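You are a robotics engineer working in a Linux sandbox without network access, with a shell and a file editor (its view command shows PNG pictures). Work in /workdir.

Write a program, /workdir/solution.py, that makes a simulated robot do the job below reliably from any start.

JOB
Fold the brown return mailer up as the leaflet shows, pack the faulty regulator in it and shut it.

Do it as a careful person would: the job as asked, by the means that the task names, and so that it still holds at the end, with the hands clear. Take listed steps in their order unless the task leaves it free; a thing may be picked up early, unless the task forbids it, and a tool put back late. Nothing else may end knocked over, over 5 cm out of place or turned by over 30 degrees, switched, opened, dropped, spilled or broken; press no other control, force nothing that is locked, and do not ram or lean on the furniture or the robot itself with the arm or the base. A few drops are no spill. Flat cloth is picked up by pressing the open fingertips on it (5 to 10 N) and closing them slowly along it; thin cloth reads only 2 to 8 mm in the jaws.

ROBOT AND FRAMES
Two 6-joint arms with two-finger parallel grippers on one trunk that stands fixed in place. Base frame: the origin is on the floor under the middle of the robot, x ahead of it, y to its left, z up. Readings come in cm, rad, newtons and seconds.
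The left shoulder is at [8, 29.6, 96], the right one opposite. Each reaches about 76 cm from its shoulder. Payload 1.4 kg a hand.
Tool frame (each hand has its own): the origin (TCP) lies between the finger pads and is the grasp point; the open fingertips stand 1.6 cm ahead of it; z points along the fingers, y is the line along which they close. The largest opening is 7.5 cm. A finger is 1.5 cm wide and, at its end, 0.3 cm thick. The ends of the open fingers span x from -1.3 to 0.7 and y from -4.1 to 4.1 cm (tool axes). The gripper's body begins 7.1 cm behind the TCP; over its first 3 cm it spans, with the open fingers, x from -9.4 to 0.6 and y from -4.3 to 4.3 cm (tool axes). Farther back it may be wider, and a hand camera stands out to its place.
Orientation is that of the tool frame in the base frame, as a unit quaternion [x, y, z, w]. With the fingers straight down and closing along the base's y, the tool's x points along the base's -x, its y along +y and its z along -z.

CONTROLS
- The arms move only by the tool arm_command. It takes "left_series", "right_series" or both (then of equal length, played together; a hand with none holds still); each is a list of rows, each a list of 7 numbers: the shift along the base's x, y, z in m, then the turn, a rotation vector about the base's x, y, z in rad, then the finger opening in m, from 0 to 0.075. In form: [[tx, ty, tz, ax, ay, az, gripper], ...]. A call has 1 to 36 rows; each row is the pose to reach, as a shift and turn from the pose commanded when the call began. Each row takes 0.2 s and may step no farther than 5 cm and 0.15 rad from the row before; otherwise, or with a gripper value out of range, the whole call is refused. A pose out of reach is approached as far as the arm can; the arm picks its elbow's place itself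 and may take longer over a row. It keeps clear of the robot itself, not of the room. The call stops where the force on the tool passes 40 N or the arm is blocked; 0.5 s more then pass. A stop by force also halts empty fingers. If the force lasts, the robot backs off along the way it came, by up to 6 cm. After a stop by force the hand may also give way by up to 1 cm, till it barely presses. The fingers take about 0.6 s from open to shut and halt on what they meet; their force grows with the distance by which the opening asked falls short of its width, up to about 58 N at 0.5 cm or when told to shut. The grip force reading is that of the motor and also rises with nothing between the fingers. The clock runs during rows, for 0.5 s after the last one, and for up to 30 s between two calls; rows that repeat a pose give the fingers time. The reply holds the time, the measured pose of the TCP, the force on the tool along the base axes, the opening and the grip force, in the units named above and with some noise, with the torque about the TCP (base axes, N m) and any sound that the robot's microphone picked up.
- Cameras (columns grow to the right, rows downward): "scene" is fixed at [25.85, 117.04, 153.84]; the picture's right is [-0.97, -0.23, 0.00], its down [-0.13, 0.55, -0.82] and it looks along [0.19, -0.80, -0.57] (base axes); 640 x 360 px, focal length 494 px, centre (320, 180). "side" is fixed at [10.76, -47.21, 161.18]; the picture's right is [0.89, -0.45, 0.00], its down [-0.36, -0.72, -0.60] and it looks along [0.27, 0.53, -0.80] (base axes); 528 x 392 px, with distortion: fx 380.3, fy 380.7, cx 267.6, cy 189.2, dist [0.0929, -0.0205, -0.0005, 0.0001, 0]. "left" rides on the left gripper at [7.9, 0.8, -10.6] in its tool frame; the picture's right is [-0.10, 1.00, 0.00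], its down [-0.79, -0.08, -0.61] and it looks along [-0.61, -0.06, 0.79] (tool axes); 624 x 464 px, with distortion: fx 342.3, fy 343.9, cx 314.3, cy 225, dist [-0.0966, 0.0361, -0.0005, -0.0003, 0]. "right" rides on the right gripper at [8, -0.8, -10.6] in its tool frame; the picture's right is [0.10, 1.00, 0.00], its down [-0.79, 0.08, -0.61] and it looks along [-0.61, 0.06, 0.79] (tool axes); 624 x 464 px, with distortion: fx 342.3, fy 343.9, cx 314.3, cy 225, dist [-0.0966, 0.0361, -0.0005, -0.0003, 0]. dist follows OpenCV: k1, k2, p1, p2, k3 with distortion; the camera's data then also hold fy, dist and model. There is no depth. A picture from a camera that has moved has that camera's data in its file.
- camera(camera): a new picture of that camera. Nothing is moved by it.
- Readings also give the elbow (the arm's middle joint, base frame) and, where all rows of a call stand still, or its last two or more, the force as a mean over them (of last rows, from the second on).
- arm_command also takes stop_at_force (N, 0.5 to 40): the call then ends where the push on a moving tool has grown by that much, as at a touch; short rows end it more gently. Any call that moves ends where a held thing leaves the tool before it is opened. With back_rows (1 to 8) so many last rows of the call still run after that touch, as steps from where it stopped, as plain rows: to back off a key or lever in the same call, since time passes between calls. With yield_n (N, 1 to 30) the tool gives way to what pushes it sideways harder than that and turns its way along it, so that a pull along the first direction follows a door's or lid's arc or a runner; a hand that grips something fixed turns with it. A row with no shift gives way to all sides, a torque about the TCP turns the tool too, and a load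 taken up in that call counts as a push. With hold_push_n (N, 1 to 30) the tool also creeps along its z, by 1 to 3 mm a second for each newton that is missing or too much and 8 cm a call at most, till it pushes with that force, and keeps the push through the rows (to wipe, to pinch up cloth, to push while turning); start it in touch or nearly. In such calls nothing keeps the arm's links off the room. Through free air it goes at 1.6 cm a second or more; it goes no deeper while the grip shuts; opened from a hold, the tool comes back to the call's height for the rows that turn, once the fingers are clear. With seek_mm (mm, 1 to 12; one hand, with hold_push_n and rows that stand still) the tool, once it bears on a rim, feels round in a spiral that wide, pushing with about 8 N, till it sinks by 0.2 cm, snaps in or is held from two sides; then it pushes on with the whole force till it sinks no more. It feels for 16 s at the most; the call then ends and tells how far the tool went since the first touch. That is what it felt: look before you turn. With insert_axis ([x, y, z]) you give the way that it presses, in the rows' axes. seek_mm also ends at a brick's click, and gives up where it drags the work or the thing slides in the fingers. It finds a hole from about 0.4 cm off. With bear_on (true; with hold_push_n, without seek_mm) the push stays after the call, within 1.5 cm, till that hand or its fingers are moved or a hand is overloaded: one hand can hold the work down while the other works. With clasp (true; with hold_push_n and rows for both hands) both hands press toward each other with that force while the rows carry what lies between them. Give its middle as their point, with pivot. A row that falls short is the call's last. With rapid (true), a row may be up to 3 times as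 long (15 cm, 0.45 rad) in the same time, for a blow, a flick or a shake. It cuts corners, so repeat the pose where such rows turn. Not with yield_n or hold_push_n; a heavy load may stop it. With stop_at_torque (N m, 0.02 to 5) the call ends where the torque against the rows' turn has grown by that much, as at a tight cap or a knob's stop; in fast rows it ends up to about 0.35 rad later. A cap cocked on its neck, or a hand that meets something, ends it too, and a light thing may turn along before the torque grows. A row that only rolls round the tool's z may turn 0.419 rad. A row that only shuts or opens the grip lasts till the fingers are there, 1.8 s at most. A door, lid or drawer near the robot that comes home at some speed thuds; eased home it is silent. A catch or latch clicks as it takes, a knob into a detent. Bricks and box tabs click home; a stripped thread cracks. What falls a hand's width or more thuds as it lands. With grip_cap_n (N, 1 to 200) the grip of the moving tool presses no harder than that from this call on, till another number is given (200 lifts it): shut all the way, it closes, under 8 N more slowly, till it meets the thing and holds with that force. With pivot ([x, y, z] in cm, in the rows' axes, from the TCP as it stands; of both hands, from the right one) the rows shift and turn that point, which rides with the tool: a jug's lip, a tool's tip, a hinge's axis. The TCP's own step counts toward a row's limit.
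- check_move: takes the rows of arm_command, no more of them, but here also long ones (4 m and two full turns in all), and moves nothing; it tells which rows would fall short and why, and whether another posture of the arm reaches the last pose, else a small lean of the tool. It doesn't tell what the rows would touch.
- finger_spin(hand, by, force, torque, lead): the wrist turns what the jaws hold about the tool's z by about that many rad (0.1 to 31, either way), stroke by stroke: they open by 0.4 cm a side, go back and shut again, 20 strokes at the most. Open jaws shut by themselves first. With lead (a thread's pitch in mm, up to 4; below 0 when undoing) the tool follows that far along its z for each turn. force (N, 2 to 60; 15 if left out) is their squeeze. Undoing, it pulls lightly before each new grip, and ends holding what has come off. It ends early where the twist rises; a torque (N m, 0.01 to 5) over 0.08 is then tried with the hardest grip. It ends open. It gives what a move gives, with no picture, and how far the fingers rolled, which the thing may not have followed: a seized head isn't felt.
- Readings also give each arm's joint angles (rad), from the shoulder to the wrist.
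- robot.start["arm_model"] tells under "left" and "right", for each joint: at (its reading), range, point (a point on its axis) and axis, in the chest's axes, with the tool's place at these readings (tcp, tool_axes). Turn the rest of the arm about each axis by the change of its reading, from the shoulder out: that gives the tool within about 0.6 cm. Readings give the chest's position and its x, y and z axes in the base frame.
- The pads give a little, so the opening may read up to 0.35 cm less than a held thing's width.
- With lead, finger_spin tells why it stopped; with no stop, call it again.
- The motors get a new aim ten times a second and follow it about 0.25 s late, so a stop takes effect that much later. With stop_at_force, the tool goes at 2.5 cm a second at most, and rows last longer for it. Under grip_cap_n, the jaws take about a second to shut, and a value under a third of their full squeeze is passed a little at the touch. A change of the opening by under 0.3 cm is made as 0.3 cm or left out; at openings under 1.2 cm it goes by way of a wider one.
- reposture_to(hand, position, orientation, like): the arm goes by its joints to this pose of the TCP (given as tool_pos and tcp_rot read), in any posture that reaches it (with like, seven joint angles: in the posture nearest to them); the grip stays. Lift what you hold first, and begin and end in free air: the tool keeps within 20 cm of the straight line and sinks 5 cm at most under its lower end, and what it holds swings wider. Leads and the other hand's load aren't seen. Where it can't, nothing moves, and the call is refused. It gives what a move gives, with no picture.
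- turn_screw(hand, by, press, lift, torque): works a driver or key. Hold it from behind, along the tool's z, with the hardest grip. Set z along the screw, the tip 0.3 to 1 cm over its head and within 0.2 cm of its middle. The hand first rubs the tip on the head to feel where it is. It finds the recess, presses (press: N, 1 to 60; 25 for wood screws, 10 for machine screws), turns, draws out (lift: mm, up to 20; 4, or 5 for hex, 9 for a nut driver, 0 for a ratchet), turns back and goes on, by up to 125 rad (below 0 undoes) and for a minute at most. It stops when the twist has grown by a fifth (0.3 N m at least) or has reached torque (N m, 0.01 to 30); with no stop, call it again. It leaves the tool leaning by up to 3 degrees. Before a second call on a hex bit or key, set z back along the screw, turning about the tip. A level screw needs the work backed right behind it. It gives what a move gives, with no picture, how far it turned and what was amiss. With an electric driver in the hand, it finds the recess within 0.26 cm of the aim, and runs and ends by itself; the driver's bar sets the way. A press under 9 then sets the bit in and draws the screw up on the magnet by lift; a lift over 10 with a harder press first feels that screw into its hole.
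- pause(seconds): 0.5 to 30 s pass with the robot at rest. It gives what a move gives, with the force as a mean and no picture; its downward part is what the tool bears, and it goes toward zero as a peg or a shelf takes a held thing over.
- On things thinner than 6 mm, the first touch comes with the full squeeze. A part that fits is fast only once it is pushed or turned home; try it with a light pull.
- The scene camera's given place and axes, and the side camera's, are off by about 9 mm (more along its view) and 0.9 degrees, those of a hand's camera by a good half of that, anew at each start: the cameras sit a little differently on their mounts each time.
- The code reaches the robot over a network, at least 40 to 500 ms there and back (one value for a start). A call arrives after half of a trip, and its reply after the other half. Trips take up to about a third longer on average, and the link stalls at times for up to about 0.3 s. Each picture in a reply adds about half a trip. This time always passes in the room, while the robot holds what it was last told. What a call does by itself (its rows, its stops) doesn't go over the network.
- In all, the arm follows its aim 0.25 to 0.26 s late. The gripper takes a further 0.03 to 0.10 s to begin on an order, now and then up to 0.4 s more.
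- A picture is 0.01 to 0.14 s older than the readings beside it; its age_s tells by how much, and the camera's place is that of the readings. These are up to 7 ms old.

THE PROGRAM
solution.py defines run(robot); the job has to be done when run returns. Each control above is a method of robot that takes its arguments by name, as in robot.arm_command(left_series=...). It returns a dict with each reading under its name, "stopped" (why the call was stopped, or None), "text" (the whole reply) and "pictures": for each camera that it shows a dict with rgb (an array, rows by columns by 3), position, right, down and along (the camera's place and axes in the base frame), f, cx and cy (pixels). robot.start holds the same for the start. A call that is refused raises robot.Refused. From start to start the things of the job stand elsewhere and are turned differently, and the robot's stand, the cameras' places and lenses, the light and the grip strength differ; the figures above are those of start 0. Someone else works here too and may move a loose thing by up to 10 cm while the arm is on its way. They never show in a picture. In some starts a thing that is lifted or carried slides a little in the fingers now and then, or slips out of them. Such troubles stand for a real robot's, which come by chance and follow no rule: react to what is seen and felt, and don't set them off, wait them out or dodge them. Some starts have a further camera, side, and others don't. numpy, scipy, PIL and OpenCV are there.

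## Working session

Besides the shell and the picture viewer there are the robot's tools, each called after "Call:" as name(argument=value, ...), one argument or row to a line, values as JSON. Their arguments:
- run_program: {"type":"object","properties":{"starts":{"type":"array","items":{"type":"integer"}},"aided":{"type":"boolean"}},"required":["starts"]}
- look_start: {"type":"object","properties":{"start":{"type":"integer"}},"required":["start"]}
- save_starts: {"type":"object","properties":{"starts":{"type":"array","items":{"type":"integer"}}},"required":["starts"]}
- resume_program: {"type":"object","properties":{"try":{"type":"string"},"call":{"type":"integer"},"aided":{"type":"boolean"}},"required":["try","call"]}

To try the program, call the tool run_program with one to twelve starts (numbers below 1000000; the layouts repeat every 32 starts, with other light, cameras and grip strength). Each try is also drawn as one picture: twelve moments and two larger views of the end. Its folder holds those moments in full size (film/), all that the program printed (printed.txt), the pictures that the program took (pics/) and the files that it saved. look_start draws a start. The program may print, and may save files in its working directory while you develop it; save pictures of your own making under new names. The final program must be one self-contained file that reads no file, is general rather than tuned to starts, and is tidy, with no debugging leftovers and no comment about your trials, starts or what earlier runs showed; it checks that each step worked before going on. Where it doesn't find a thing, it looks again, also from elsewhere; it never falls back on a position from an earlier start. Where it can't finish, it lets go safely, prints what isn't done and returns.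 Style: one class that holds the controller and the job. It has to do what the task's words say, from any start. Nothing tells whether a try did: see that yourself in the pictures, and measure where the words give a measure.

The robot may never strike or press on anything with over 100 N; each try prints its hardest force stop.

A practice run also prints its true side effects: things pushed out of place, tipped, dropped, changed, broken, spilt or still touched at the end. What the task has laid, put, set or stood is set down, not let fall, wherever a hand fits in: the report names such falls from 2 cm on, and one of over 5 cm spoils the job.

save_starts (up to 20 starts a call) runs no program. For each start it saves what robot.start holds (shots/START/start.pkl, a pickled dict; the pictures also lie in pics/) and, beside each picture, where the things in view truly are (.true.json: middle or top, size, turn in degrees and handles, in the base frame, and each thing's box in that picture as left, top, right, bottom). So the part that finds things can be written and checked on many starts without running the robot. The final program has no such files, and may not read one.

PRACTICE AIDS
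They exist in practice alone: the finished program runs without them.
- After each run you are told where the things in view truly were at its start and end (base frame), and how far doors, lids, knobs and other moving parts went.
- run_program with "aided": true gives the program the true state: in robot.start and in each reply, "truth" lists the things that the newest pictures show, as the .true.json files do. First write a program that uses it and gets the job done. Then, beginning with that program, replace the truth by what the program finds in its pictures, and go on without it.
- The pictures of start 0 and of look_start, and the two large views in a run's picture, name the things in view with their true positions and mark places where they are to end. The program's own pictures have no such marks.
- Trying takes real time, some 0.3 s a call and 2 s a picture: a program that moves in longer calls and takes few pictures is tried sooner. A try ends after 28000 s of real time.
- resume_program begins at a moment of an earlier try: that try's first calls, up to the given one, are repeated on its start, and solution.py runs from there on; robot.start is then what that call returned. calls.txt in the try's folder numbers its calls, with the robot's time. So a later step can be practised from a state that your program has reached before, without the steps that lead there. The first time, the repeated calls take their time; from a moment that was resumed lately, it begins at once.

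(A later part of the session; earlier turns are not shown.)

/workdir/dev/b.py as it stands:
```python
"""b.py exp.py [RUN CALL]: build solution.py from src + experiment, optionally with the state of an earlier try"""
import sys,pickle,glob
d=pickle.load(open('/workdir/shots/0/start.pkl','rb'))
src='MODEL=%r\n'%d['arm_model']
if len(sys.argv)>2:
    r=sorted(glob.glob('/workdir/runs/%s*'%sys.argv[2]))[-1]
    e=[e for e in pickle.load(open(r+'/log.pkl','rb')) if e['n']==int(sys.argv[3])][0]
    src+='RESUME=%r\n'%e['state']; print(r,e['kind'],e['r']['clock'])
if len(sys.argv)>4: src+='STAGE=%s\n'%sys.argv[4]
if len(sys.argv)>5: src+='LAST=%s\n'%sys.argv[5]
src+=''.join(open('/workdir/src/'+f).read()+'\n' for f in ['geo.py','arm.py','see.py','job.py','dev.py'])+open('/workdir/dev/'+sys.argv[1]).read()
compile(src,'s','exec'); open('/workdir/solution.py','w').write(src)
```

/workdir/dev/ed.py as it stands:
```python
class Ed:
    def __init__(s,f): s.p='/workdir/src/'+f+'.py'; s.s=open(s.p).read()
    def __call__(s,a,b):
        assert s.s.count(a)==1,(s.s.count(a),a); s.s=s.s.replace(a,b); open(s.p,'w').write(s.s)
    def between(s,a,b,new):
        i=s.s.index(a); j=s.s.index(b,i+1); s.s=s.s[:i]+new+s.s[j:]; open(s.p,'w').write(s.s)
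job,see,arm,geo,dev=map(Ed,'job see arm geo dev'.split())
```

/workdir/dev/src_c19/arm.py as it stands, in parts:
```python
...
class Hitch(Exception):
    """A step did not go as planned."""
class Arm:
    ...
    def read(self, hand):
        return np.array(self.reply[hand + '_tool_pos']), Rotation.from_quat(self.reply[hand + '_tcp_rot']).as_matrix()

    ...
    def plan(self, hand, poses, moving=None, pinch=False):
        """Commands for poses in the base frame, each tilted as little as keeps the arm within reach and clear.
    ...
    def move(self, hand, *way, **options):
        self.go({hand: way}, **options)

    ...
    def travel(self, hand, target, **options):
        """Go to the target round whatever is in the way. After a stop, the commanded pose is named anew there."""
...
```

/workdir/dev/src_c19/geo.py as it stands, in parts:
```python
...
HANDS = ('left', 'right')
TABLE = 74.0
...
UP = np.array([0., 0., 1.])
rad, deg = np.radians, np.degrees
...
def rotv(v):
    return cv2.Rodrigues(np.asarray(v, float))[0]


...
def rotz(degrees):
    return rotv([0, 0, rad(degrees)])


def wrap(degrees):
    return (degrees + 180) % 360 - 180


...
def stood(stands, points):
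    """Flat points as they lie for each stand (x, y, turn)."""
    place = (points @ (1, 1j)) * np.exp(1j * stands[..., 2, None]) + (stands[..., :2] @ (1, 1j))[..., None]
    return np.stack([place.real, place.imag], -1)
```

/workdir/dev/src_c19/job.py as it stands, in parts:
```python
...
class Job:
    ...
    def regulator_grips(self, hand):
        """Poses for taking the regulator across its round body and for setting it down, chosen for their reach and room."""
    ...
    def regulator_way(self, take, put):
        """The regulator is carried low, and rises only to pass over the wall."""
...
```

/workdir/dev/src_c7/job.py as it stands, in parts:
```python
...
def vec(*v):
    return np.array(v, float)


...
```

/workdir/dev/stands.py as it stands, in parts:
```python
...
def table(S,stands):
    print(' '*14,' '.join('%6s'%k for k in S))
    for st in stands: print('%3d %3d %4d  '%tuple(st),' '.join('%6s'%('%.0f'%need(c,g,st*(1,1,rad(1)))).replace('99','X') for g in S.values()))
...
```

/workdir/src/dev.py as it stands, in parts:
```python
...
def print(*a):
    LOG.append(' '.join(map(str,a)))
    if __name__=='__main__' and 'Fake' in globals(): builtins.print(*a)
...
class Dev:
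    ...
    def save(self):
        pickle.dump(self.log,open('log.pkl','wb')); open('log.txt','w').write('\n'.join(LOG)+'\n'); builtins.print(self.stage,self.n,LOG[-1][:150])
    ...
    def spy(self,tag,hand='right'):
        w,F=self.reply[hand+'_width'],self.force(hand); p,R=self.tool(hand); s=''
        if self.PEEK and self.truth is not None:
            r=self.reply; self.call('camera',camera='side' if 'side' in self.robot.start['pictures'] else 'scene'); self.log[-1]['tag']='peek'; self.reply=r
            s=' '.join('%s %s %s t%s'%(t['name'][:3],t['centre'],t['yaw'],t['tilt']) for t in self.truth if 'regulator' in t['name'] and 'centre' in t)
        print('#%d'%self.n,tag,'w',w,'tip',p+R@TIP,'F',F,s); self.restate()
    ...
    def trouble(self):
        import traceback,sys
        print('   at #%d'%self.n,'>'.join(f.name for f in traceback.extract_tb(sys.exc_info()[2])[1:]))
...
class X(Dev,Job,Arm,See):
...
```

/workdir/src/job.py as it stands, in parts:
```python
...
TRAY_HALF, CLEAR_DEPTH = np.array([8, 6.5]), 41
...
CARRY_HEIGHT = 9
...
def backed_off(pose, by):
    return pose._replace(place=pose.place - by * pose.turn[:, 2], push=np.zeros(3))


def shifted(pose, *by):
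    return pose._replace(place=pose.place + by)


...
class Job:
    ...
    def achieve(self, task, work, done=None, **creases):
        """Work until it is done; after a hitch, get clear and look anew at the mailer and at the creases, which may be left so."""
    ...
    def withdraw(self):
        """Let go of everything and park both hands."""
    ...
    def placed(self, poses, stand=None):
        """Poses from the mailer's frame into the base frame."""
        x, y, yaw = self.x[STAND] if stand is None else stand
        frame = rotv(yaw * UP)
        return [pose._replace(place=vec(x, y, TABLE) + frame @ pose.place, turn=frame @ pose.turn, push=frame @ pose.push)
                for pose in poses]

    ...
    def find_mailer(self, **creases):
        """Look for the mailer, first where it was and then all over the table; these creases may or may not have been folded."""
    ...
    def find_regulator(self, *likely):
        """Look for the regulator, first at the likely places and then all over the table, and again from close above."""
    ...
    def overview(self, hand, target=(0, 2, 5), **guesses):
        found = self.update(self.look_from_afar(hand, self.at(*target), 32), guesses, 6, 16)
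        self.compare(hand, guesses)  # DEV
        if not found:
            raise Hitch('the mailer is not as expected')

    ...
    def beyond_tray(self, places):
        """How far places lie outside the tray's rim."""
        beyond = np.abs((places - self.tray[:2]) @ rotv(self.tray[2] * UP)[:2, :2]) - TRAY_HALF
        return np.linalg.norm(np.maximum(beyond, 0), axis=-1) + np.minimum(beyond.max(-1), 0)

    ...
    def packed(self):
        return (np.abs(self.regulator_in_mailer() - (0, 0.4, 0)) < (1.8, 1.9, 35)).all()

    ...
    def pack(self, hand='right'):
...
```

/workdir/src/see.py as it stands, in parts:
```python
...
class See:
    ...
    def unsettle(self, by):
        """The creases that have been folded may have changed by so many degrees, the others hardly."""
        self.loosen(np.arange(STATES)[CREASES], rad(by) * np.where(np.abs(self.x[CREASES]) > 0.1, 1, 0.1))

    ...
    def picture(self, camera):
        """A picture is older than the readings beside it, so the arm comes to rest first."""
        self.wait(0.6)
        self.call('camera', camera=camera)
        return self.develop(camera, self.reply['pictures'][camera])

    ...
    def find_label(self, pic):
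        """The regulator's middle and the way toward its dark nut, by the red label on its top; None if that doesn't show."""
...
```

```bash
cd /workdir; grep -v "plan right" runs/168_start200/log.txt | cut -c1-190
```

```text
#292 l (46.7 11.1 -89) err(1.3 -1.3 -1.9) tuck 19 |  885/3 91%332 s35 f0.67
== round 0
#299 reg [  51.93  -23.65 -109.86] [1.2  1.98] ([53.6, -23.1, 76.3], -102.0, 43)
   beyond 2.731006122730692
   label [ 51.7  -23.59  -1.73] [ 51.93 -23.65  -1.92]
#304 open w 7.49 tip [ 50.41 -27.57  76.04] F [-2.7 -0.2  1.1] fau [53.6, -23.1, 76.3] -102.0 t43 reg [60.7, -29.2, 74.7] -99.0 t0
  #305 ['stopped in row 2 (right hand): the held thing left the tool; the commanded pose is now the measured one']
#307 shut w 0.0 tip [ 51.38 -27.46  76.72] F [-3.5 -3.4 13.8] fau [53.8, -22.1, 76.3] -109.0 t38 reg [60.7, -29.2, 74.7] -99.0 t0
  #308 ["right hand out of reach, approached as far as the arm can: row 1 (row 1: the arm can't take that pose from thi"]
Trouble a hand fell short of its aim
   at #308 carry_regulator>move>go
== round 1
#317 reg [  52.81  -22.4  -119.71] [1.21 1.96] ([54.2, -22.0, 76.2], -111.0, 31)
   beyond 2.0296072044686415
   label [ 53.06 -22.17  -2.12] [ 52.81 -22.4   -2.09]
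#322 open w 7.49 tip [ 50.63 -26.03  76.08] F [ 0.  -0.9  2.1] fau [54.2, -22.0, 76.2] -111.0 t31 reg [61.2, -29.4, 74.7] -100.0 t0
#324 shut w 2.73 tip [ 50.76 -26.11  76.14] F [-3.6 -0.5  5.2] fau [53.8, -21.6, 76.2] -120.0 t28 reg [61.2, -29.4, 74.7] -100.0 t0
  #325 ['stopped in row 3 (right hand): the held thing left the tool; the commanded pose is now the measured one']
Trouble stopped in row 3 (right hand): the held thing left the tool; the commanded pose is now the measured one
   at #325 carry_regulator>move>go
== round 2
#333 reg [  53.19  -21.75 -125.64] [1.22 2.01] ([54.4, -21.4, 76.2], -118.0, 27)
   beyond 1.7492956183825203
   label [ 53.43 -21.61  -2.25] [ 53.19 -21.75  -2.19]
#338 open w 7.49 tip [ 50.5  -25.24  75.69] F [-4.7 -1.1  2.9] fau [54.4, -21.4, 76.2] -118.0 t27 reg [61.4, -29.5, 74.7] -102.0 t0
#340 shut w 2.97 tip [ 50.59 -25.28  75.71] F [-0.1 -0.1  2.4] fau [54.1, -20.9, 76.1] -127.0 t24 reg [61.4, -29.5, 74.7] -102.0 t0
#342 over w 2.9 tip [ 58.18 -34.11  78.79] F [-11.7   2.1  -1.4] fau [61.1, -29.4, 76.7] -119.0 t31 reg [67.5, -35.8, 74.7] -117.0 t0
#350 reg [  60.02  -30.15 -118.29] [1.23 1.95] ([61.1, -29.4, 75.7], -116.0, 2)
   label [ 60.09 -30.56  -2.13] [ 60.02 -30.15  -2.06]
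#355 open w 7.49 tip [ 59.91 -29.97  75.56] F [-3.6 -0.7  1.3] fau [61.1, -29.4, 75.7] -116.0 t2 reg [67.8, -35.9, 74.7] -118.0 t0
#357 shut w 5.04 tip [ 59.98 -30.07  75.57] F [-6.4  0.5  1.4] fau [60.9, -29.2, 75.6] -115.0 t0 reg [67.8, -35.9, 74.7] -118.0 t0
#359 over w 5.04 tip [ 53.37 -30.96  77.74] F [ 1.8  0.7 -2.4] fau [54.2, -30.0, 77.7] -107.0 t1 reg [67.8, -35.9, 74.7] -118.0 t0
== round 3
#367 reg [  53.03  -30.76 -106.03] [1.2  1.95] ([54.1, -30.0, 75.6], -105.0, 0)
   beyond 0.6482074764020798
   label [ 53.05 -30.59  -1.85] [ 53.03 -30.76  -1.85]
#372 open w 7.49 tip [ 51.82 -34.7   75.94] F [-2.7  0.8  1.2] fau [54.1, -30.0, 75.6] -105.0 t0 reg [67.8, -35.9, 74.7] -118.0 t0
#374 shut w 0.0 tip [ 52.37 -34.6   76.73] F [-1.7 -1.  12.4] fau [54.6, -29.8, 75.6] -106.0 t1 reg [67.8, -35.9, 74.7] -118.0 t0
Trouble the fingers did not take the regulator as planned
   at #375 carry_regulator
== round 4
#382 reg [  53.53  -30.32 -109.18] [1.2  1.96] ([54.6, -29.8, 75.6], -108.0, 0)
   beyond 0.21406831092760648
   label [ 53.57 -30.34  -1.92] [ 53.53 -30.32  -1.91]
#387 open w 7.49 tip [ 52.06 -34.17  76.07] F [-2.1  0.2  2.2] fau [54.6, -29.8, 75.6] -108.0 t0 reg [67.8, -35.9, 74.7] -118.0 t0
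#389 shut w 0.0 tip [ 52.51 -33.96  76.75] F [-0.4 -2.2 11.8] fau [54.8, -29.5, 75.6] -108.0 t1 reg [67.8, -35.9, 74.7] -118.0 t0
Trouble the fingers did not take the regulator as planned
   at #390 carry_regulator
== round 5
#397 reg [  53.77  -30.   -108.58] [1.2  1.95] ([54.8, -29.4, 75.6], -109.0, 0)
   beyond 0.02144335169943723
   label [ 53.82 -30.04  -1.92] [ 53.77 -30.    -1.89]
#402 open w 7.49 tip [ 52.41 -33.86  75.82] F [0.1 0.8 2. ] fau [54.8, -29.4, 75.6] -109.0 t0 reg [67.8, -35.9, 74.7] -118.0 t0
#404 shut w 2.94 tip [ 52.45 -33.91  75.77] F [ 3.1 -1.   1.8] fau [54.8, -29.4, 75.6] -109.0 t0 reg [67.8, -35.9, 74.7] -118.0 t0
#406 over w 2.94 tip [ 58.16 -34.38  78.6 ] F [-11.3   1.2  -0.7] fau [61.0, -30.2, 78.3] -118.0 t1 reg [67.8, -35.9, 74.7] -118.0 t0
#414 reg [  59.47  -30.95 -118.45] [1.21 1.95] ([60.5, -30.2, 75.6], -118.0, 0)
   label [ 59.5  -31.33  -2.09] [ 59.47 -30.95  -2.07]
#419 open w 7.49 tip [ 59.34 -30.74  75.44] F [-5.6  0.2  2.2] fau [60.5, -30.2, 75.6] -118.0 t0 reg [67.8, -35.9, 74.7] -118.0 t0
#421 shut w 5.04 tip [ 59.44 -30.79  75.48] F [-2.  -0.6  3.2] fau [60.4, -29.9, 75.6] -117.0 t0 reg [67.8, -35.9, 74.7] -118.0 t0
#423 over w 5.04 tip [ 52.83 -32.62  77.75] F [ 5.1 -0.7 -5.5] fau [53.6, -31.8, 77.7] -137.0 t1 reg [67.8, -35.9, 74.7] -118.0 t0
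== round 6
#431 reg [  52.55  -32.45 -135.92] [1.21 1.95] ([53.5, -31.6, 75.6], -137.0, 0)
   beyond 0.8858093649649756
   label [ 52.6  -32.54  -2.38] [ 52.55 -32.45  -2.37]
#436 open w 7.49 tip [ 49.48 -35.47  75.89] F [-4.8 -0.2  1.9] fau [53.5, -31.6, 75.6] -137.0 t0 reg [67.8, -35.9, 74.7] -118.0 t0
#438 shut w 2.9 tip [ 49.51 -35.43  75.85] F [-1.9 -0.2  1.8] fau [53.5, -31.6, 75.6] -135.0 t0 reg [67.8, -35.9, 74.7] -118.0 t0
#440 over w 2.87 tip [ 58.11 -34.41  78.75] F [-11.    1.3  -1.3] fau [60.9, -30.1, 76.7] -118.0 t23 reg [67.8, -35.9, 74.7] -118.0 t0
#448 reg [  59.8   -30.41 -118.52] [1.23 1.95] ([60.9, -29.7, 75.6], -118.0, 2)
   label [ 59.89 -30.8   -2.16] [ 59.8  -30.41  -2.07]
#453 open w 7.49 tip [ 59.63 -30.26  75.4 ] F [-6.1  0.   1.8] fau [60.9, -29.7, 75.6] -118.0 t2 reg [67.8, -35.9, 74.7] -118.0 t0
#455 shut w 5.04 tip [ 59.69 -30.31  75.4 ] F [-2.  -0.8  2.2] fau [60.7, -29.4, 75.6] -116.0 t0 reg [67.8, -35.9, 74.7] -118.0 t0
#457 over w 5.04 tip [ 58.14 -23.59  77.78] F [ 5.5  0.2 -2.9] fau [58.9, -22.6, 77.7] -111.0 t2 reg [67.8, -35.9, 74.7] -118.0 t0
== round 7
#465 reg [  57.97  -23.46 -111.08] [1.19 1.95] ([58.8, -22.6, 75.6], -111.0, 0)
   beyond -1.2222980317653187
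   label [ 58.02 -23.31  -1.96] [ 57.97 -23.46  -1.94]
#470 open w 7.49 tip [ 56.34 -27.34  75.96] F [-0.3 -0.1  1.7] fau [58.8, -22.6, 75.6] -111.0 t0 reg [67.8, -35.9, 74.7] -118.0 t0
#472 shut w 2.9 tip [ 56.33 -27.37  75.86] F [5.2 0.9 1.3] fau [58.7, -22.6, 75.6] -111.0 t0 reg [67.8, -35.9, 74.7] -118.0 t0
  #473 ['stopped in row 4 (right hand): the held thing left the tool; the commanded pose is now the measured one']
Trouble stopped in row 4 (right hand): the held thing left the tool; the commanded pose is now the measured one
   at #473 carry_regulator>move>go
```

```bash
cd /workdir && cp dev/src_c19/job.py dev/src_c19/see.py src/ && python3 - <<'E'
exec(open('/workdir/dev/ed.py').read())
job('''    def room(self, stands, points):
        """For each stand, how far these points of the flat blank keep from the tray and from the back of the table."""
        places = stood(stands, points)
        beyond = np.abs((places - self.tray[:2]) @ rotv(self.tray[2] * UP)[:2, :2]) - TRAY_HALF
        tray = np.linalg.norm(np.maximum(beyond, 0), axis=-1) + np.minimum(beyond.max(-1), 0)
        return np.minimum(tray, self.edge + CLEAR_DEPTH - places[..., 0]).min(-1)
''','''    def beyond_tray(self, places):
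        """How far places lie outside the tray's rim."""
        beyond = np.abs((places - self.tray[:2]) @ rotv(self.tray[2] * UP)[:2, :2]) - TRAY_HALF
        return np.linalg.norm(np.maximum(beyond, 0), axis=-1) + np.minimum(beyond.max(-1), 0)

    def room(self, stands, points):
        """For each stand, how far these points of the flat blank keep from the tray and from the back of the table."""
        places = stood(stands, points)
        return np.minimum(self.beyond_tray(places), self.edge + CLEAR_DEPTH - places[..., 0]).min(-1)
''')
job.between('''    def pack(self, hand='right'):''','''    # ---- the lid''','''    def pack(self, hand='right'):
        self.withdraw()
        self.overview(hand)
        self.find_regulator(self.regulator[:2], self.x[:2])
        if self.attempt == 0:
            self.tray = self.regulator
        if not self.packed():
            self.slide_off_rim(hand)
            self.carry_regulator(hand)
            self.find_regulator(self.x[:2])
        del self.obstacles['regulator']
        self.overview(hand)

    def slide_off_rim(self, hand):
        """With the tray's rim between the fingers the regulator can't be taken, so an open finger pushes it clear."""
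        for _ in range(3):
            take = self.regulator_grips(hand)[0]
            across = take.turn[:, 1]
            beyond = self.beyond_tray(take.place[:2] + np.outer(np.linspace(-4.6, 4.6, 5), across[:2]))
            print('   beyond', beyond)  # DEV
            if not beyond.min() < 0 < beyond.max():
                return
            begin = shifted(take, 0, 0, 0.6)
            end = shifted(begin, *across * np.copysign(7.5 - abs(beyond[2]), beyond[2] * (beyond[-1] - beyond[0])))
            self.travel(hand, self.plan(hand, [backed_off(begin, 8)], None, True)[0])
            del self.obstacles['regulator']
            near, *push, clear = self.plan(hand, [backed_off(begin, 3), begin, end, shifted(end, 0, 0, 5)], None, True)
            self.move(hand, near, push[0], step=1.5)
            self.spy('down')  # DEV
            self.move(hand, *push, step=0.7)
            self.spy('pushed')  # DEV
            self.move(hand, clear, step=1.5)
            self.find_regulator(end.place[:2])

    def carry_regulator(self, hand):
        unmoved = False
        for _ in range(3):
            (take, put), aimed = self.regulator_grips(hand), self.regulator[:2]
            self.travel(hand, self.plan(hand, [backed_off(take, 8)], None, True)[0])
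            found = self.find_label(self.picture(hand))
            print('   label', found, self.regulator)  # DEV
            if unmoved or found is not None and np.linalg.norm(found[:2] - aimed) < 1.2:
                break
            self.find_regulator(aimed)
            unmoved = np.linalg.norm(self.regulator[:2] - aimed) < 1
        else:
            raise Hitch('the regulator keeps moving')
        del self.obstacles['regulator']
        near, at, *way, laid, clear = self.plan(hand, self.regulator_way(take, put), None, True)
        self.move(hand, near, at, at, step=1.5)
        self.move(hand, *[(None, None, 0)] * 4)
        self.spy('shut')  # DEV
        if not 4.5 < self.reply[hand + '_width'] < 5.6:
            self.move(hand, *[(None, None, 7.5)] * 4)
            raise Hitch('the fingers did not take the regulator by its body')
        self.move(hand, *way, carrying=True, step=2.5, turn=0.1)
        self.spy('over')  # DEV
        self.move(hand, laid, laid, step=0.6, carrying=True)
        p, R = self.read(hand)
        self.move(hand, *[(p, R, 6.6)] * 4, (p + 2 * UP, R, 6.6), (*clear[:2], 6.6), step=1.5)

''')
E
cat > dev/rim.py <<'E'
ROUNDS=8; SEED=1
def run(robot):
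    c=X(robot); rng=np.random.default_rng(SEED); hand='right'
    for h in HANDS:
        c.aim[h],c.opening[h]=c.read(h),c.reply[h+'_width']; c.adrift.add(h)
    def way_drop(take,put):
        for _ in range(200):
            a=rng.uniform(-7,7); side=rng.choice([0,1,1,1,2,2]); o=rng.uniform(-2.5,2.5)
            local=[(8+o,a*.8),(a,6.5+o),(a,-6.5-o)][side]
            place=c.tray[:2]+rotv(c.tray[2]*UP)[:2,:2]@local
            if np.linalg.norm(place-c.x[:2])>20 and place[0]<68 and place[1]>-34: break
        turn=wrap(2*(deg(c.tray[2]-c.regulator[2])+rng.uniform(-35,35)))/2
        print('   drop',side,'a %.1f o %.1f'%(a,o))
        to=take._replace(place=vec(*place,TABLE+4.3),turn=rotz(turn)@take.turn,opening=0)
        return [backed_off(take, 3), take, shifted(take, 0, 0, 3)._replace(opening=0),to,to,shifted(to,0,0,3)]
    c.regulator_way=way_drop
    c.state=lambda:b''
    def tray():
        t=[t for t in c.truth or [] if t['name']=='regulator tray' and 'centre' in t]
        if t: c.tray=np.r_[np.array(t[0]['centre'][:2])-(1.0,1.0),rad(t[0]['yaw'])]
    try:
        c.attempt=1; c.withdraw(); c.unsettle(6); c.find_mailer()
        for i in range(ROUNDS):
            print('== round',i)
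            try:
                c.find_regulator(c.regulator[:2])
                if i: tray()
                c.slide_off_rim(hand)
                c.carry_regulator(hand)
            except c.troubles as hitch:
                print('Trouble',hitch); c.trouble(); c.withdraw()
        c.withdraw()
    finally: c.save()
E
python3 dev/b.py rim.py 167_start200 286 14
```

```text
/workdir/runs/167_start200 pic 809.1
```

Call:
resume_program(
  try="165_start200",
  call=293,
  aided=true,
)

```text
start 200: the program ran to its end; ended at 1129 s after 176 calls; force stops 0; side effects: none; picture: runs/169_start200/film.png
truly, at the start (base frame, cm): brown return mailer middle [53.7, 15.4, 74.1], turned 26.0 degrees; faulty regulator middle [60.4, -29.6, 76.0], turned -99.0 degrees; brown return mailer inside top [53.5, 15.8, 74.3], turned 26.0 degrees; brown return mailer tuck flap middle [43.1, 37.2, 74.1], turned to -0.0 degrees (shut 90.0, open 0.0); brown return mailer left lid wing middle [37.3, 25.9, 74.1], turned to 0.0 degrees (shut 90.0, open 0.0); brown return mailer lid middle [46.5, 30.2, 74.1], turned to -0.0 degrees (shut 90.0, open 0.0); brown return mailer right lid wing middle [55.5, 34.8, 74.1], turned to 0.0 degrees (shut 90.0, open 0.0); brown return mailer left back ear middle [39.8, 17.7, 74.1], turned to 0.0 degrees (shut 90.0, open 0.0); brown return mailer back wall middle [50.1, 22.9, 74.1], turned to -0.0 degrees (shut 90.0, open 0.0)
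truly, at the end (base frame, cm): brown return mailer middle [45.4, 12.4, 74.1], turned -87.0 degrees; faulty regulator middle [54.4, -20.9, 75.7], turned -157.0 degrees; brown return mailer inside top [45.8, 12.4, 74.3], turned -87.0 degrees; brown return mailer left lid wing middle [50.7, 22.8, 85.1], turned to 0.1 degrees (shut 90.0, open 0.0); brown return mailer left wall top middle [45.0, 21.4, 79.4], turned to 93.3 degrees (shut 90.0, open 0.0); brown return mailer left outer wall middle [45.0, 21.7, 76.8], turned to 89.5 degrees (shut 90.0, open 0.0); brown return mailer left inner wall middle [45.0, 21.0, 76.8], turned to 85.9 degrees (shut 90.0, open 0.0); regulator tray middle [61.7, -29.7, 74.7], turned -104.0 degrees; brown return mailer tuck flap middle [50.6, 12.6, 92.6], turned to 19.0 degrees (shut 90.0, open 0.0); brown return mailer front wall middle [39.8, 12.1, 76.8], turned to 89.9 degrees (shut 90.0, open 0.0); brown return mailer lid middle [51.2, 12.7, 84.9], turned to -1.2 degrees (shut 90.0, open 0.0)
truly, parts that move: brown return mailer tuck flap turns from 90 (shut) to 0 (open) degrees: -0 at the start, -0 to 19 on the way, 19 at the end; brown return mailer left lid wing turns from 90 (shut) to 0 (open) degrees: 0 at the start, 0 to 0.1 on the way, 0.1 at the end; brown return mailer lid turns from 90 (shut) to 0 (open) degrees: -0 at the start, -1.2 to -0 on the way, -1.2 at the end; brown return mailer right lid wing turns from 90 (shut) to 0 (open) degrees: 0 at the start, -0.2 to 0 on the way, -0.2 at the end; brown return mailer left back ear turns from 90 (shut) to 0 (open) degrees: 0 at the start, 0 to 89.5 on the way, 89.5 at the end; brown return mailer back wall turns from 90 (shut) to 0 (open) degrees: -0 at the start, -0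 to 90 on the way, 90 at the end; brown return mailer right outer wall turns from 90 (shut) to 0 (open) degrees: 89.5 at the start, 89.5 to 89.5 on the way, 89.5 at the end; brown return mailer right wall top turns from 90 (shut) to 0 (open) degrees: 92.5 at the start, 92.5 to 92.5 on the way, 92.5 at the end
14 462    at #460 carry_regulator
```

```bash
cd /workdir; grep -v "plan right\|   label" runs/169_start200/log.txt | cut -c1-170
```

```text
#292 l (46.7 11.1 -89) err(1.3 -1.3 -1.8) tuck 19 |  878/11 92%330 s35 f0.67
== round 0
#299 reg [ 51.9  -23.62  69.82] [1.21 1.96] ([53.6, -23.1, 76.3], -102.0, 43)
   beyond [-0.9   0.94  2.77  4.6   6.46]
#302 down w 7.49 tip [ 51.76 -23.55  76.17] F [-5.9 -0.9  2.2] fau [53.6, -23.1, 76.3] -102.0 t43 reg [60.7, -29.2, 74.7] -99.0 t0
#304 pushed w 7.49 tip [ 48.77 -20.42  75.95] F [ 4.5 -1.5 -2.3] fau [50.7, -20.8, 76.3] -94.0 t45 reg [60.7, -29.2, 74.7] -99.0 t0
#311 reg [ 51.77 -21.34  87.06] [1.19 1.97] ([52.7, -20.6, 75.6], -92.0, 0)
   beyond [-1.11  1.05  3.22  5.44  7.7 ]
#314 down w 7.49 tip [ 51.67 -21.28  76.1 ] F [-4.8 -0.8  1.5] fau [52.7, -20.6, 75.6] -92.0 t0 reg [60.7, -29.2, 74.7] -99.0 t0
#316 pushed w 7.49 tip [ 48.5  -19.38  76.07] F [ 5.4 -0.8 -1.6] fau [50.8, -19.8, 75.6] -81.0 t0 reg [60.7, -29.2, 74.7] -99.0 t0
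#323 reg [ 49.83 -20.44  99.31] [1.19 1.95] ([50.8, -19.8, 75.6], -81.0, 0)
   beyond [0.7 3.  5.3 7.6 9.9]
   drop 2 a 0.2 o -1.8
Trouble out of reach
   at #326 carry_regulator>plan
== round 1
#333 reg [ 49.78 -20.27  99.92] [1.19 1.97] ([50.8, -19.8, 75.6], -81.0, 0)
   beyond [0.28 2.56 4.86 7.15 9.45]
   drop 2 a -2.6 o -0.4
#339 shut w 5.04 tip [ 49.74 -20.28  75.51] F [4.  0.1 1.2] fau [50.6, -19.7, 75.6] -78.0 t0 reg [60.7, -29.2, 74.7] -99.0 t0
#341 over w 5.04 tip [ 53.91 -26.91  78.06] F [-8.5  0.9 -0.9] fau [54.9, -26.2, 78.1] -75.0 t1 reg [60.7, -29.2, 74.7] -99.0 t0
== round 2
#349 reg [ 56.67 -26.94  75.71] [1.23 2.01] ([57.4, -26.2, 76.0], -103.0, 0)
   beyond [-6.03 -4.99 -3.   -1.01  0.97]
#352 down w 7.49 tip [ 56.53 -26.87  76.04] F [-1.7 -1.3  0.8] fau [57.4, -26.2, 76.0] -103.0 t0 reg [60.7, -29.2, 74.7] -99.0 t0
#354 pushed w 7.49 tip [ 59.97 -29.51  76.05] F [-7.1  2.6  2.1] fau [59.4, -28.2, 76.0] -123.0 t0 reg [60.7, -29.2, 74.7] -99.0 t0
#361 reg [ 58.68 -28.97  56.71] [1.23 2.  ] ([59.4, -28.2, 76.0], -123.0, 0)
   beyond [-4.7 -6.2 -5.3 -3.8 -2.3]
   drop 1 a -1.3 o -2.4
#367 shut w 5.08 tip [ 58.58 -28.86  75.35] F [-4.7  0.2  2.6] fau [59.4, -28.1, 76.0] -121.0 t0 reg [60.7, -29.2, 74.7] -99.0 t0
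#369 over w 5.08 tip [ 63.63 -29.65  77.85] F [-11.2   2.8   0.1] fau [64.6, -28.5, 78.4] -84.0 t4 reg [60.7, -29.2, 74.7] -99.0 t0
== round 3
#377 reg [ 63.58 -29.89  71.7 ] [1.23 1.99] ([64.4, -28.9, 76.0], -107.0, 0)
   beyond [ 1.09 -0.81 -2.71 -4.61 -4.5 ]
#380 down w 7.46 tip [ 63.53 -29.84  76.29] F [-8.6  0.1  1.6] fau [64.4, -28.9, 76.0] -107.0 t0 reg [60.7, -29.2, 74.7] -99.0 t0
#382 pushed w 7.46 tip [ 60.37 -26.79  75.92] F [ 7.4 -2.1 -1.2] fau [61.9, -27.1, 76.0] -83.0 t0 reg [60.7, -29.2, 74.7] -99.0 t0
#389 reg [ 61.03 -27.9   95.74] [1.23 2.02] ([61.9, -27.1, 76.0], -83.0, 0)
   beyond [-1.02 -3.29 -5.52 -5.11 -2.92]
   drop 1 a 0.5 o -0.9
Trouble out of reach
   at #392 carry_regulator>plan
== round 4
#399 reg [ 61.   -27.93  95.74] [1.23 2.  ] ([61.9, -27.1, 76.0], -83.0, 0)
   beyond [-1.04 -3.31 -5.56 -5.15 -2.91]
   drop 1 a -1.4 o -1.5
#405 shut w 5.08 tip [ 60.99 -27.78  75.39] F [ 9.1 -2.5  1.6] fau [61.9, -27.1, 76.0] -83.0 t0 reg [60.7, -29.2, 74.7] -99.0 t0
#407 over w 5.08 tip [ 64.31 -29.59  77.63] F [ 9.  -1.5 -3.2] fau [65.0, -28.8, 78.2] -114.0 t1 reg [60.7, -29.2, 74.7] -99.0 t0
== round 5
#415 reg [ 63.82 -29.71  68.75] [1.24 1.98] ([64.6, -28.6, 76.0], -110.0, 0)
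   beyond [ 1.26 -0.57 -2.4  -4.23 -4.07]
#418 down w 7.46 tip [ 63.65 -29.49  76.02] F [-10.2   1.1   1.5] fau [64.6, -28.6, 76.0] -110.0 t0 reg [60.6, -29.2, 74.7] -99.0 t0
#420 pushed w 7.46 tip [ 60.38 -26.06  75.78] F [ 7.7 -0.7 -2.7] fau [61.5, -26.8, 76.0] -84.0 t0 reg [60.6, -29.2, 74.7] -99.0 t0
#427 reg [ 60.59 -27.5   96.21] [1.22 2.  ] ([61.5, -26.7, 76.0], -83.0, 0)
   beyond [-1.41 -3.68 -5.18 -4.79 -2.52]
   drop 1 a 0.2 o 0.6
Trouble out of reach
   at #430 carry_regulator>plan
== round 6
#437 reg [ 60.61 -27.5   95.7 ] [1.23 2.  ] ([61.5, -26.7, 76.0], -83.0, 0)
   beyond [-1.4  -3.67 -5.17 -4.76 -2.55]
   drop 2 a -6.4 o -0.2
#443 shut w 5.08 tip [ 60.57 -27.45  75.63] F [ 2.  -0.5  3.1] fau [61.5, -26.7, 76.0] -83.0 t0 reg [60.6, -29.2, 74.7] -99.0 t0
#445 over w 5.08 tip [ 53.55 -22.77  77.74] F [ 6.1 -0.4 -5.1] fau [54.0, -22.2, 78.0] -129.0 t1 reg [60.6, -29.2, 74.7] -99.0 t0
== round 7
#453 reg [ 51.99 -22.71  46.34] [1.19 2.01] ([53.1, -22.3, 76.2], -127.0, 27)
   beyond [0.09 1.25 2.42 3.6  5.29]
   drop 1 a 2.0 o 1.8
#459 shut w 3.08 tip [ 51.87 -22.54  75.35] F [-2.8 -0.6  4.3] fau [54.4, -20.9, 75.7] -157.0 t2 reg [61.7, -29.7, 74.7] -104.0 t0
Trouble the fingers did not take the regulator by its body
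   at #460 carry_regulator
```

```bash
cd /workdir && python3 - <<'E'
exec(open('/workdir/dev/ed.py').read())
job.between('''    def slide_off_rim(self, hand):''','''            self.travel(hand, self.plan(hand, [backed_off(begin, 8)], None, True)[0])''','''    def slide_off_rim(self, hand):
        """On or beside the tray's rim the regulator would roll over in the jaws, so an open finger first pushes it clear."""
        for _ in range(4):
            beyond = self.beyond_tray(self.regulator[:2])
            print('   beyond', beyond)  # DEV
            if not -4.2 < beyond < 4.8:
                return
            begin = shifted(self.regulator_grips(hand)[0], 0, 0, 0.6)
            ends = [shifted(begin, *way * (7.5 - abs(beyond)) * begin.turn[:, 1]) for way in (1, -1)]
            gains = [np.sign(beyond) * (self.beyond_tray(end.place[:2]) - beyond) for end in ends]
            print('   gains', gains)  # DEV
            if max(gains) < 1:
                return
            end = ends[np.argmax(gains)]
''')
s=open('/workdir/dev/rim.py').read()
s=s.replace('ROUNDS=8; SEED=1','ROUNDS=14; SEED=2')
a=s.index('    def way_drop'); b=s.index('    c.regulator_way=')
s=s[:a]+'''    def way_drop(take,put):
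        for _ in range(200):
            a=rng.uniform(-8,8); side=rng.choice([0,1,2,2,2]); o=rng.uniform(-1,3)
            local=[(8+o,a*.8),(a,6.5+o),(a,-6.5-o)][side]
            place=c.tray[:2]+rotv(c.tray[2]*UP)[:2,:2]@local
            if not (np.linalg.norm(place-c.x[:2])>20 and place[0]<66 and place[1]>-34): continue
            turn=wrap(2*(deg(c.tray[2]-c.regulator[2])+rng.uniform(-50,50)))/2
            to=take._replace(place=vec(*place,TABLE+4.3),turn=rotz(turn)@take.turn,opening=0)
            way=[backed_off(take, 3), take, shifted(take, 0, 0, 3)._replace(opening=0),to,to,shifted(to,0,0,3)]
            try: c.plan(hand,way,None,True)
            except Hitch: continue
            print('   drop',side,'a %.1f o %.1f'%(a,o))
            return way
'''+s[b:]
open('/workdir/dev/rim.py','w').write(s)
E
python3 dev/b.py rim.py 167_start200 286 14
```

```text
/workdir/runs/167_start200 pic 809.1
```

Call:
resume_program(
  try="165_start200",
  call=293,
  aided=true,
)

```text
start 200: the program ran to its end; ended at 1619 s after 478 calls; force stops 0; side effects: none; picture: runs/170_start200/film.png
truly, at the start (base frame, cm): brown return mailer middle [53.7, 15.4, 74.1], turned 26.0 degrees; faulty regulator middle [60.4, -29.6, 76.0], turned -99.0 degrees; brown return mailer inside top [53.5, 15.8, 74.3], turned 26.0 degrees; brown return mailer tuck flap middle [43.1, 37.2, 74.1], turned to -0.0 degrees (shut 90.0, open 0.0); brown return mailer left lid wing middle [37.3, 25.9, 74.1], turned to 0.0 degrees (shut 90.0, open 0.0); brown return mailer lid middle [46.5, 30.2, 74.1], turned to -0.0 degrees (shut 90.0, open 0.0); brown return mailer right lid wing middle [55.5, 34.8, 74.1], turned to 0.0 degrees (shut 90.0, open 0.0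); brown return mailer left back ear middle [39.8, 17.7, 74.1], turned to 0.0 degrees (shut 90.0, open 0.0); brown return mailer back wall middle [50.1, 22.9, 74.1], turned to -0.0 degrees (shut 90.0, open 0.0)
truly, at the end (base frame, cm): brown return mailer middle [45.4, 12.4, 74.1], turned -87.0 degrees; faulty regulator middle [55.8, -30.2, 76.4], turned -61.0 degrees; brown return mailer inside top [45.8, 12.4, 74.3], turned -87.0 degrees; brown return mailer left lid wing middle [50.7, 22.8, 85.1], turned to 0.1 degrees (shut 90.0, open 0.0); brown return mailer left wall top middle [45.0, 21.4, 79.4], turned to 93.3 degrees (shut 90.0, open 0.0); brown return mailer left outer wall middle [45.0, 21.7, 76.8], turned to 89.5 degrees (shut 90.0, open 0.0); brown return mailer left inner wall middle [45.0, 21.0, 76.8], turned to 85.9 degrees (shut 90.0, open 0.0); brown return mailer tuck flap middle [50.6, 12.6, 92.6], turned to 19.0 degrees (shut 90.0, open 0.0); regulator tray middle [64.3, -30.9, 74.7], turned -107.0 degrees; brown return mailer front wall middle [39.8, 12.1, 76.8], turned to 89.9 degrees (shut 90.0, open 0.0); brown return mailer lid middle [51.2, 12.7, 84.9], turned to -1.2 degrees (shut 90.0, open 0.0)
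truly, parts that move: brown return mailer tuck flap turns from 90 (shut) to 0 (open) degrees: -0 at the start, -0 to 19 on the way, 19 at the end; brown return mailer left lid wing turns from 90 (shut) to 0 (open) degrees: 0 at the start, 0 to 0.1 on the way, 0.1 at the end; brown return mailer lid turns from 90 (shut) to 0 (open) degrees: -0 at the start, -1.2 to -0 on the way, -1.2 at the end; brown return mailer right lid wing turns from 90 (shut) to 0 (open) degrees: 0 at the start, -0.2 to 0 on the way, -0.2 at the end; brown return mailer left back ear turns from 90 (shut) to 0 (open) degrees: 0 at the start, 0 to 89.5 on the way, 89.5 at the end; brown return mailer back wall turns from 90 (shut) to 0 (open) degrees: -0 at the start, -0 to 90 on the way, 90 at the end; brown return mailer right outer wall turns from 90 (shut) to 0 (open) degrees: 89.5 at the start, 89.5 to 89.5 on the way, 89.5 at the end; brown return mailer right wall top turns from 90 (shut) to 0 (open) degrees: 92.5 at the start, 92.5 to 92.5 on the way, 92.5 at the end
14 764 #761 over w 5.04 tip [ 55.71 -30.83  78.36] F [-9.8  1.9 -0.6] fau [57.0, -29.8, 78.5] -59.0 t1 reg [64.2, -30.9, 74.7] -107.0 t0
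```

```bash
cd /workdir; grep -v "plan right\|   label\| over w\| down w" runs/170_start200/log.txt | sed -e 's/tip \[[^]]*\] F \[[^]]*\]//' -e 's/\[1\.[0-9 ]* [12]\.[0-9 ]*\]//' -e 's/np.float64//g' | cut -c1-130
```

```text
#292 l (46.6 11.1 -89) err(1.2 -1.3 -1.8) tuck 19 |  879/2 91%332 s36 f0.69
== round 0
#299 reg [ 51.88 -23.63  69.88]  ([53.6, -23.1, 76.3], -102.0, 43)
   beyond 2.777804697526671
   gains [(3.794030322295499), (-3.7655873880146844)]
#304 pushed w 7.49  fau [50.7, -20.8, 76.3] -94.0 t45 reg [60.7, -29.2, 74.7] -99.0 t0
#311 reg [ 51.75 -21.15  88.13]  ([52.7, -20.5, 75.6], -91.0, 0)
   beyond 3.2603353656059353
   gains [(4.17399072254714), (-4.018214774537182)]
#316 pushed w 7.49  fau [50.8, -19.7, 75.6] -80.0 t0 reg [60.7, -29.2, 74.7] -99.0 t0
#323 reg [ 49.76 -20.34 100.61]  ([50.7, -19.7, 75.6], -80.0, 0)
   beyond 5.388035148726566
   drop 0 a -3.8 o 2.3
#329 shut w 5.04  fau [50.6, -19.7, 75.6] -78.0 t0 reg [60.7, -29.2, 74.7] -99.0 t0
== round 1
#345 reg [ 64.41 -20.66  68.86]  ([64.6, -20.1, 76.2], -132.0, 17)
   beyond 2.6253353658051655
   gains [(2.8753208045496788), (-2.18233372767191)]
#350 pushed w 7.46  fau [61.2, -19.0, 76.2] -80.0 t18 reg [60.6, -29.6, 74.7] -100.0 t0
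#357 reg [ 60.31 -19.34 118.88]  ([61.2, -19.0, 76.2], -80.0, 18)
   beyond 3.2099203328629535
   gains [(3.328049954818951), (-3.328049954818952)]
#362 pushed w 7.46  fau [64.0, -18.1, 76.1] -110.0 t14 reg [60.6, -29.6, 74.7] -100.0 t0
#369 reg [ 63.36 -18.65  87.34]  ([63.8, -18.0, 76.1], -110.0, 13)
   beyond 4.418293402305123
   gains [(0.9350828309562118), (-0.9350828309562118)]
#378 reg [ 63.3  -18.4   88.28]  ([63.8, -18.0, 76.1], -110.0, 13)
   drop 2 a -5.0 o 0.1
#384 shut w 5.08  fau [63.7, -17.9, 76.1] -109.0 t13 reg [60.6, -29.6, 74.7] -100.0 t0
== round 2
#397 reg [ 52.08 -26.04  64.25]  ([53.6, -25.4, 76.3], -108.0, 36)
   beyond 2.122245051924688
   gains [(4.073982733958607), (-4.073982733958605)]
#402 pushed w 7.49  fau [50.5, -22.5, 76.3] -92.0 t45 reg [61.0, -29.8, 74.7] -100.0 t0
#409 reg [ 51.41 -23.    85.32]  ([52.4, -22.3, 75.6], -95.0, 0)
   beyond 3.3155243251749376
   gains [(3.939997090807646), (-3.9399970908076467)]
#414 pushed w 7.49  fau [50.7, -21.2, 75.6] -82.0 t0 reg [61.0, -29.8, 74.7] -100.0 t0
#421 reg [ 49.63 -21.8   97.29]  ([50.6, -21.2, 75.6], -82.0, 0)
   beyond 5.274644655570949
   drop 2 a -1.1 o 0.7
#427 shut w 5.04  fau [50.5, -21.1, 75.6] -81.0 t0 reg [61.0, -29.8, 74.7] -100.0 t0
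== round 3
#437 reg [ 51.24 -29.04  72.69]  ([52.8, -28.5, 76.2], -101.0, 30)
   beyond 2.5302292538944666
   gains [(4.200049558178458), (-4.200049558178457)]
#442 pushed w 7.49  fau [49.9, -26.5, 75.6] -79.0 t0 reg [61.1, -29.8, 74.7] -100.0 t0
#449 reg [ 48.7  -27.12 100.85]  ([49.9, -26.5, 75.6], -79.0, 0)
   beyond 5.370191667239919
   drop 2 a 4.4 o 2.7
#455 shut w 5.04  fau [49.8, -26.4, 75.6] -77.0 t0 reg [61.1, -29.8, 74.7] -100.0 t0
== round 4
#465 reg [ 49.64 -33.12  78.45]  ([50.9, -32.5, 75.6], -101.0, 0)
   beyond 3.401221957300331
   gains [(3.6664012571394835), (-3.6664012571394826)]
#470 pushed w 7.49  fau [49.0, -31.4, 75.6] -88.0 t0 reg [61.1, -29.8, 74.7] -100.0 t0
#477 reg [ 47.69 -32.03  92.96]  ([49.0, -31.4, 75.6], -87.0, 0)
   beyond 5.51153271319283
   drop 2 a -6.3 o 2.5
#483 shut w 5.04  fau [48.8, -31.3, 75.6] -86.0 t0 reg [61.1, -29.8, 74.7] -100.0 t0
== round 5
#493 reg [ 51.83 -22.82  91.32]  ([52.8, -22.2, 75.6], -88.0, 0)
   beyond 3.3412389274318706
   gains [(4.0406165845694115), (-4.040616584569411)]
#498 pushed w 7.49  fau [50.1, -21.2, 75.6] -65.0 t0 reg [61.4, -29.9, 74.7] -100.0 t0
#505 reg [ 48.96 -21.87 112.74]  ([50.1, -21.2, 75.6], -65.0, 0)
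   beyond 6.334679520718
   drop 2 a -1.5 o 1.4
#511 shut w 5.04  fau [49.9, -21.2, 75.6] -65.0 t0 reg [61.4, -29.9, 74.7] -100.0 t0
== round 6
#521 reg [ 51.58 -27.93  85.95]  ([52.7, -27.3, 75.6], -93.0, 0)
   beyond 2.7213484256499765
   gains [(4.543339343178095), (-4.5433393431780935)]
#526 pushed w 7.49  fau [50.2, -26.5, 75.6] -71.0 t0 reg [61.4, -29.9, 74.7] -101.0 t0
#533 reg [ 48.82 -27.15 108.91]  ([50.1, -26.5, 75.6], -70.0, 0)
   beyond 5.587610445943332
   drop 2 a -1.0 o 2.6
#539 shut w 5.04  fau [49.8, -26.5, 75.6] -68.0 t0 reg [61.4, -29.9, 74.7] -101.0 t0
== round 7
#549 reg [ 51.17 -27.98  93.58]  ([52.3, -27.3, 75.6], -86.0, 0)
   beyond 3.1172991950414612
   gains [(4.310324481418432), (-4.310324481418432)]
#554 pushed w 7.49  fau [50.2, -26.6, 75.6] -74.0 t0 reg [61.4, -29.9, 74.7] -101.0 t0
#561 reg [ 48.82 -27.29 105.2 ]  ([50.1, -26.6, 75.6], -73.0, 0)
   beyond 5.5591474569706545
   drop 2 a -2.6 o 1.1
#567 shut w 5.08  fau [49.7, -26.7, 75.6] -71.0 t0 reg [61.4, -29.9, 74.7] -101.0 t0
== round 8
#577 reg [ 52.4  -26.56  53.86]  ([53.3, -26.0, 75.6], -126.0, 2)
   beyond 2.752713025449495
   gains [(3.1057408022335053), (-3.1057408022335062)]
#582 pushed w 7.46  fau [51.5, -23.8, 75.6] -105.0 t0 reg [61.9, -30.1, 74.7] -102.0 t0
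#589 reg [ 50.58 -24.47  74.5 ]  ([51.5, -23.8, 75.6], -105.0, 0)
   beyond 4.971713825062357
   drop 2 a -6.4 o 1.8
#595 shut w 5.04  fau [51.5, -23.8, 75.6] -104.0 t0 reg [61.9, -30.1, 74.7] -102.0 t0
== round 9
#605 reg [ 54.15 -23.36  87.51]  ([55.1, -22.8, 75.6], -93.0, 0)
   beyond 2.746666746625152
   gains [(4.640806488349666), (-4.640806488349666)]
#610 pushed w 7.49  fau [52.6, -21.9, 75.6] -73.0 t0 reg [62.6, -30.3, 74.7] -105.0 t0
#617 reg [ 51.48 -22.61 106.74]  ([52.5, -21.9, 75.6], -73.0, 0)
   beyond 5.520404088476351
   drop 2 a -1.8 o 1.4
#623 shut w 5.04  fau [52.4, -21.9, 75.6] -72.0 t0 reg [62.6, -30.3, 74.7] -105.0 t0
== round 10
#633 reg [ 53.43 -27.63  81.85]  ([54.5, -26.9, 75.7], -97.0, 2)
   beyond 2.463782678629496
   gains [(4.7855161643620505), (-4.785516164362053)]
#638 pushed w 7.46  fau [51.9, -25.2, 75.6] -77.0 t0 reg [62.7, -30.4, 74.7] -105.0 t0
#645 reg [ 50.76 -25.87 100.84]  ([51.9, -25.2, 75.6], -77.0, 0)
   beyond 5.501044562162498
   drop 2 a -1.5 o -0.2
#651 shut w 5.04  fau [51.7, -25.1, 75.6] -76.0 t0 reg [62.7, -30.4, 74.7] -105.0 t0
== round 11
#661 reg [  53.65  -27.69 -137.42]  ([55.0, -27.2, 76.3], -129.0, 33)
   beyond 2.458196866707695
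   gains [(2.715929333849937), (-2.715929333849936)]
#666 pushed w 7.49  fau [53.1, -23.6, 76.1] -117.0 t24 reg [62.9, -30.5, 74.7] -105.0 t0
#673 reg [ 52.48 -24.34  64.68]  ([53.3, -23.6, 75.6], -115.0, 0)
   beyond 4.449185454194785
   gains [(2.4889917844633302), (-2.4889917844633302)]
#678 pushed w 7.49  fau [52.7, -22.4, 75.6] -105.0 t0 reg [62.9, -30.5, 74.7] -105.0 t0
#685 reg [ 51.83 -23.12  74.59]  ([52.7, -22.4, 75.6], -105.0, 0)
   beyond 5.398178566514613
   drop 2 a -5.1 o -0.5
#691 shut w 5.04  fau [52.5, -22.2, 75.6] -103.0 t0 reg [62.9, -30.5, 74.7] -105.0 t0
== round 12
#701 reg [ 55.05 -22.92  55.6 ]  ([55.9, -22.3, 75.6], -124.0, 0)
   beyond 2.6398275122676598
   gains [(3.745893218317134), (-3.5310350676532227)]
#706 pushed w 7.49  fau [54.5, -19.8, 75.6] -115.0 t0 reg [63.1, -30.5, 74.7] -106.0 t0
#713 reg [ 53.84 -20.61  64.88]  ([54.5, -19.8, 75.6], -115.0, 0)
   beyond 4.441723033034705
   gains [(2.7838934617798428), (-2.5357279168573665)]
#718 pushed w 7.49  fau [53.7, -18.7, 75.6] -101.0 t0 reg [63.1, -30.5, 74.7] -106.0 t0
#725 reg [ 52.93 -19.46  78.  ]  ([53.7, -18.7, 75.6], -101.0, 0)
   beyond 5.731732100513001
   drop 2 a -0.8 o 1.5
#731 shut w 5.04  fau [53.6, -18.6, 75.6] -101.0 t0 reg [63.1, -30.5, 74.7] -106.0 t0
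== round 13
#741 reg [ 53.94 -28.58  88.36]  ([55.1, -27.9, 75.6], -91.0, 0)
   beyond 3.3263322869362
   gains [(4.114600289979428), (-4.114600289979426)]
#746 pushed w 7.49  fau [53.2, -27.1, 75.6] -79.0 t0 reg [64.2, -30.9, 74.7] -107.0 t0
#753 reg [ 51.95 -27.81 101.77]  ([53.1, -27.1, 75.6], -79.0, 0)
   beyond 5.45125727932383
   drop 2 a 1.2 o 1.0
#759 shut w 5.04  fau [52.9, -27.1, 75.6] -77.0 t0 reg [64.2, -30.9, 74.7] -107.0 t0
```

```bash
cd /workdir && cat > dev/high.py <<'E'
XS=[13,5,10,16,8,11.5,2,9]
def run(robot):
    c=X(robot); hand='right'
    for h in HANDS:
        c.aim[h],c.opening[h]=c.read(h),c.reply[h+'_width']; c.adrift.add(h)
    c.state=lambda:b''
    def recover():
        first=[True]
        def work():
            if first: first.pop(); raise Hitch('injected')
            c.pack()
        Job.achieve(c,'packing',work,lambda:not first and c.packed())
    try:
        recover()
        for x in XS:
            print('== DROP',x)
            def way_drop(take,put):
                to=shifted(put,x,-1,CARRY_HEIGHT)
                return [backed_off(take,3),take,shifted(take,0,0,CARRY_HEIGHT)._replace(opening=0)]+c.placed([to,to,shifted(to,0,0,3)])
            c.regulator_way=way_drop
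            c.obstacles['regulator']=vec(0,0,0),vec(1,1,1)
            try: c.carry_regulator(hand)
            except c.troubles as hitch: print('Trouble',hitch)
            del c.regulator_way
            c.spy('fallen')
            c.regulator=c.tray.copy()
            recover()
        c.withdraw()
    except Hitch as h: print('END',h)
    finally: c.save()
E
python3 dev/b.py high.py 167_start200 286 14
```

```text
/workdir/runs/167_start200 pic 809.1
```

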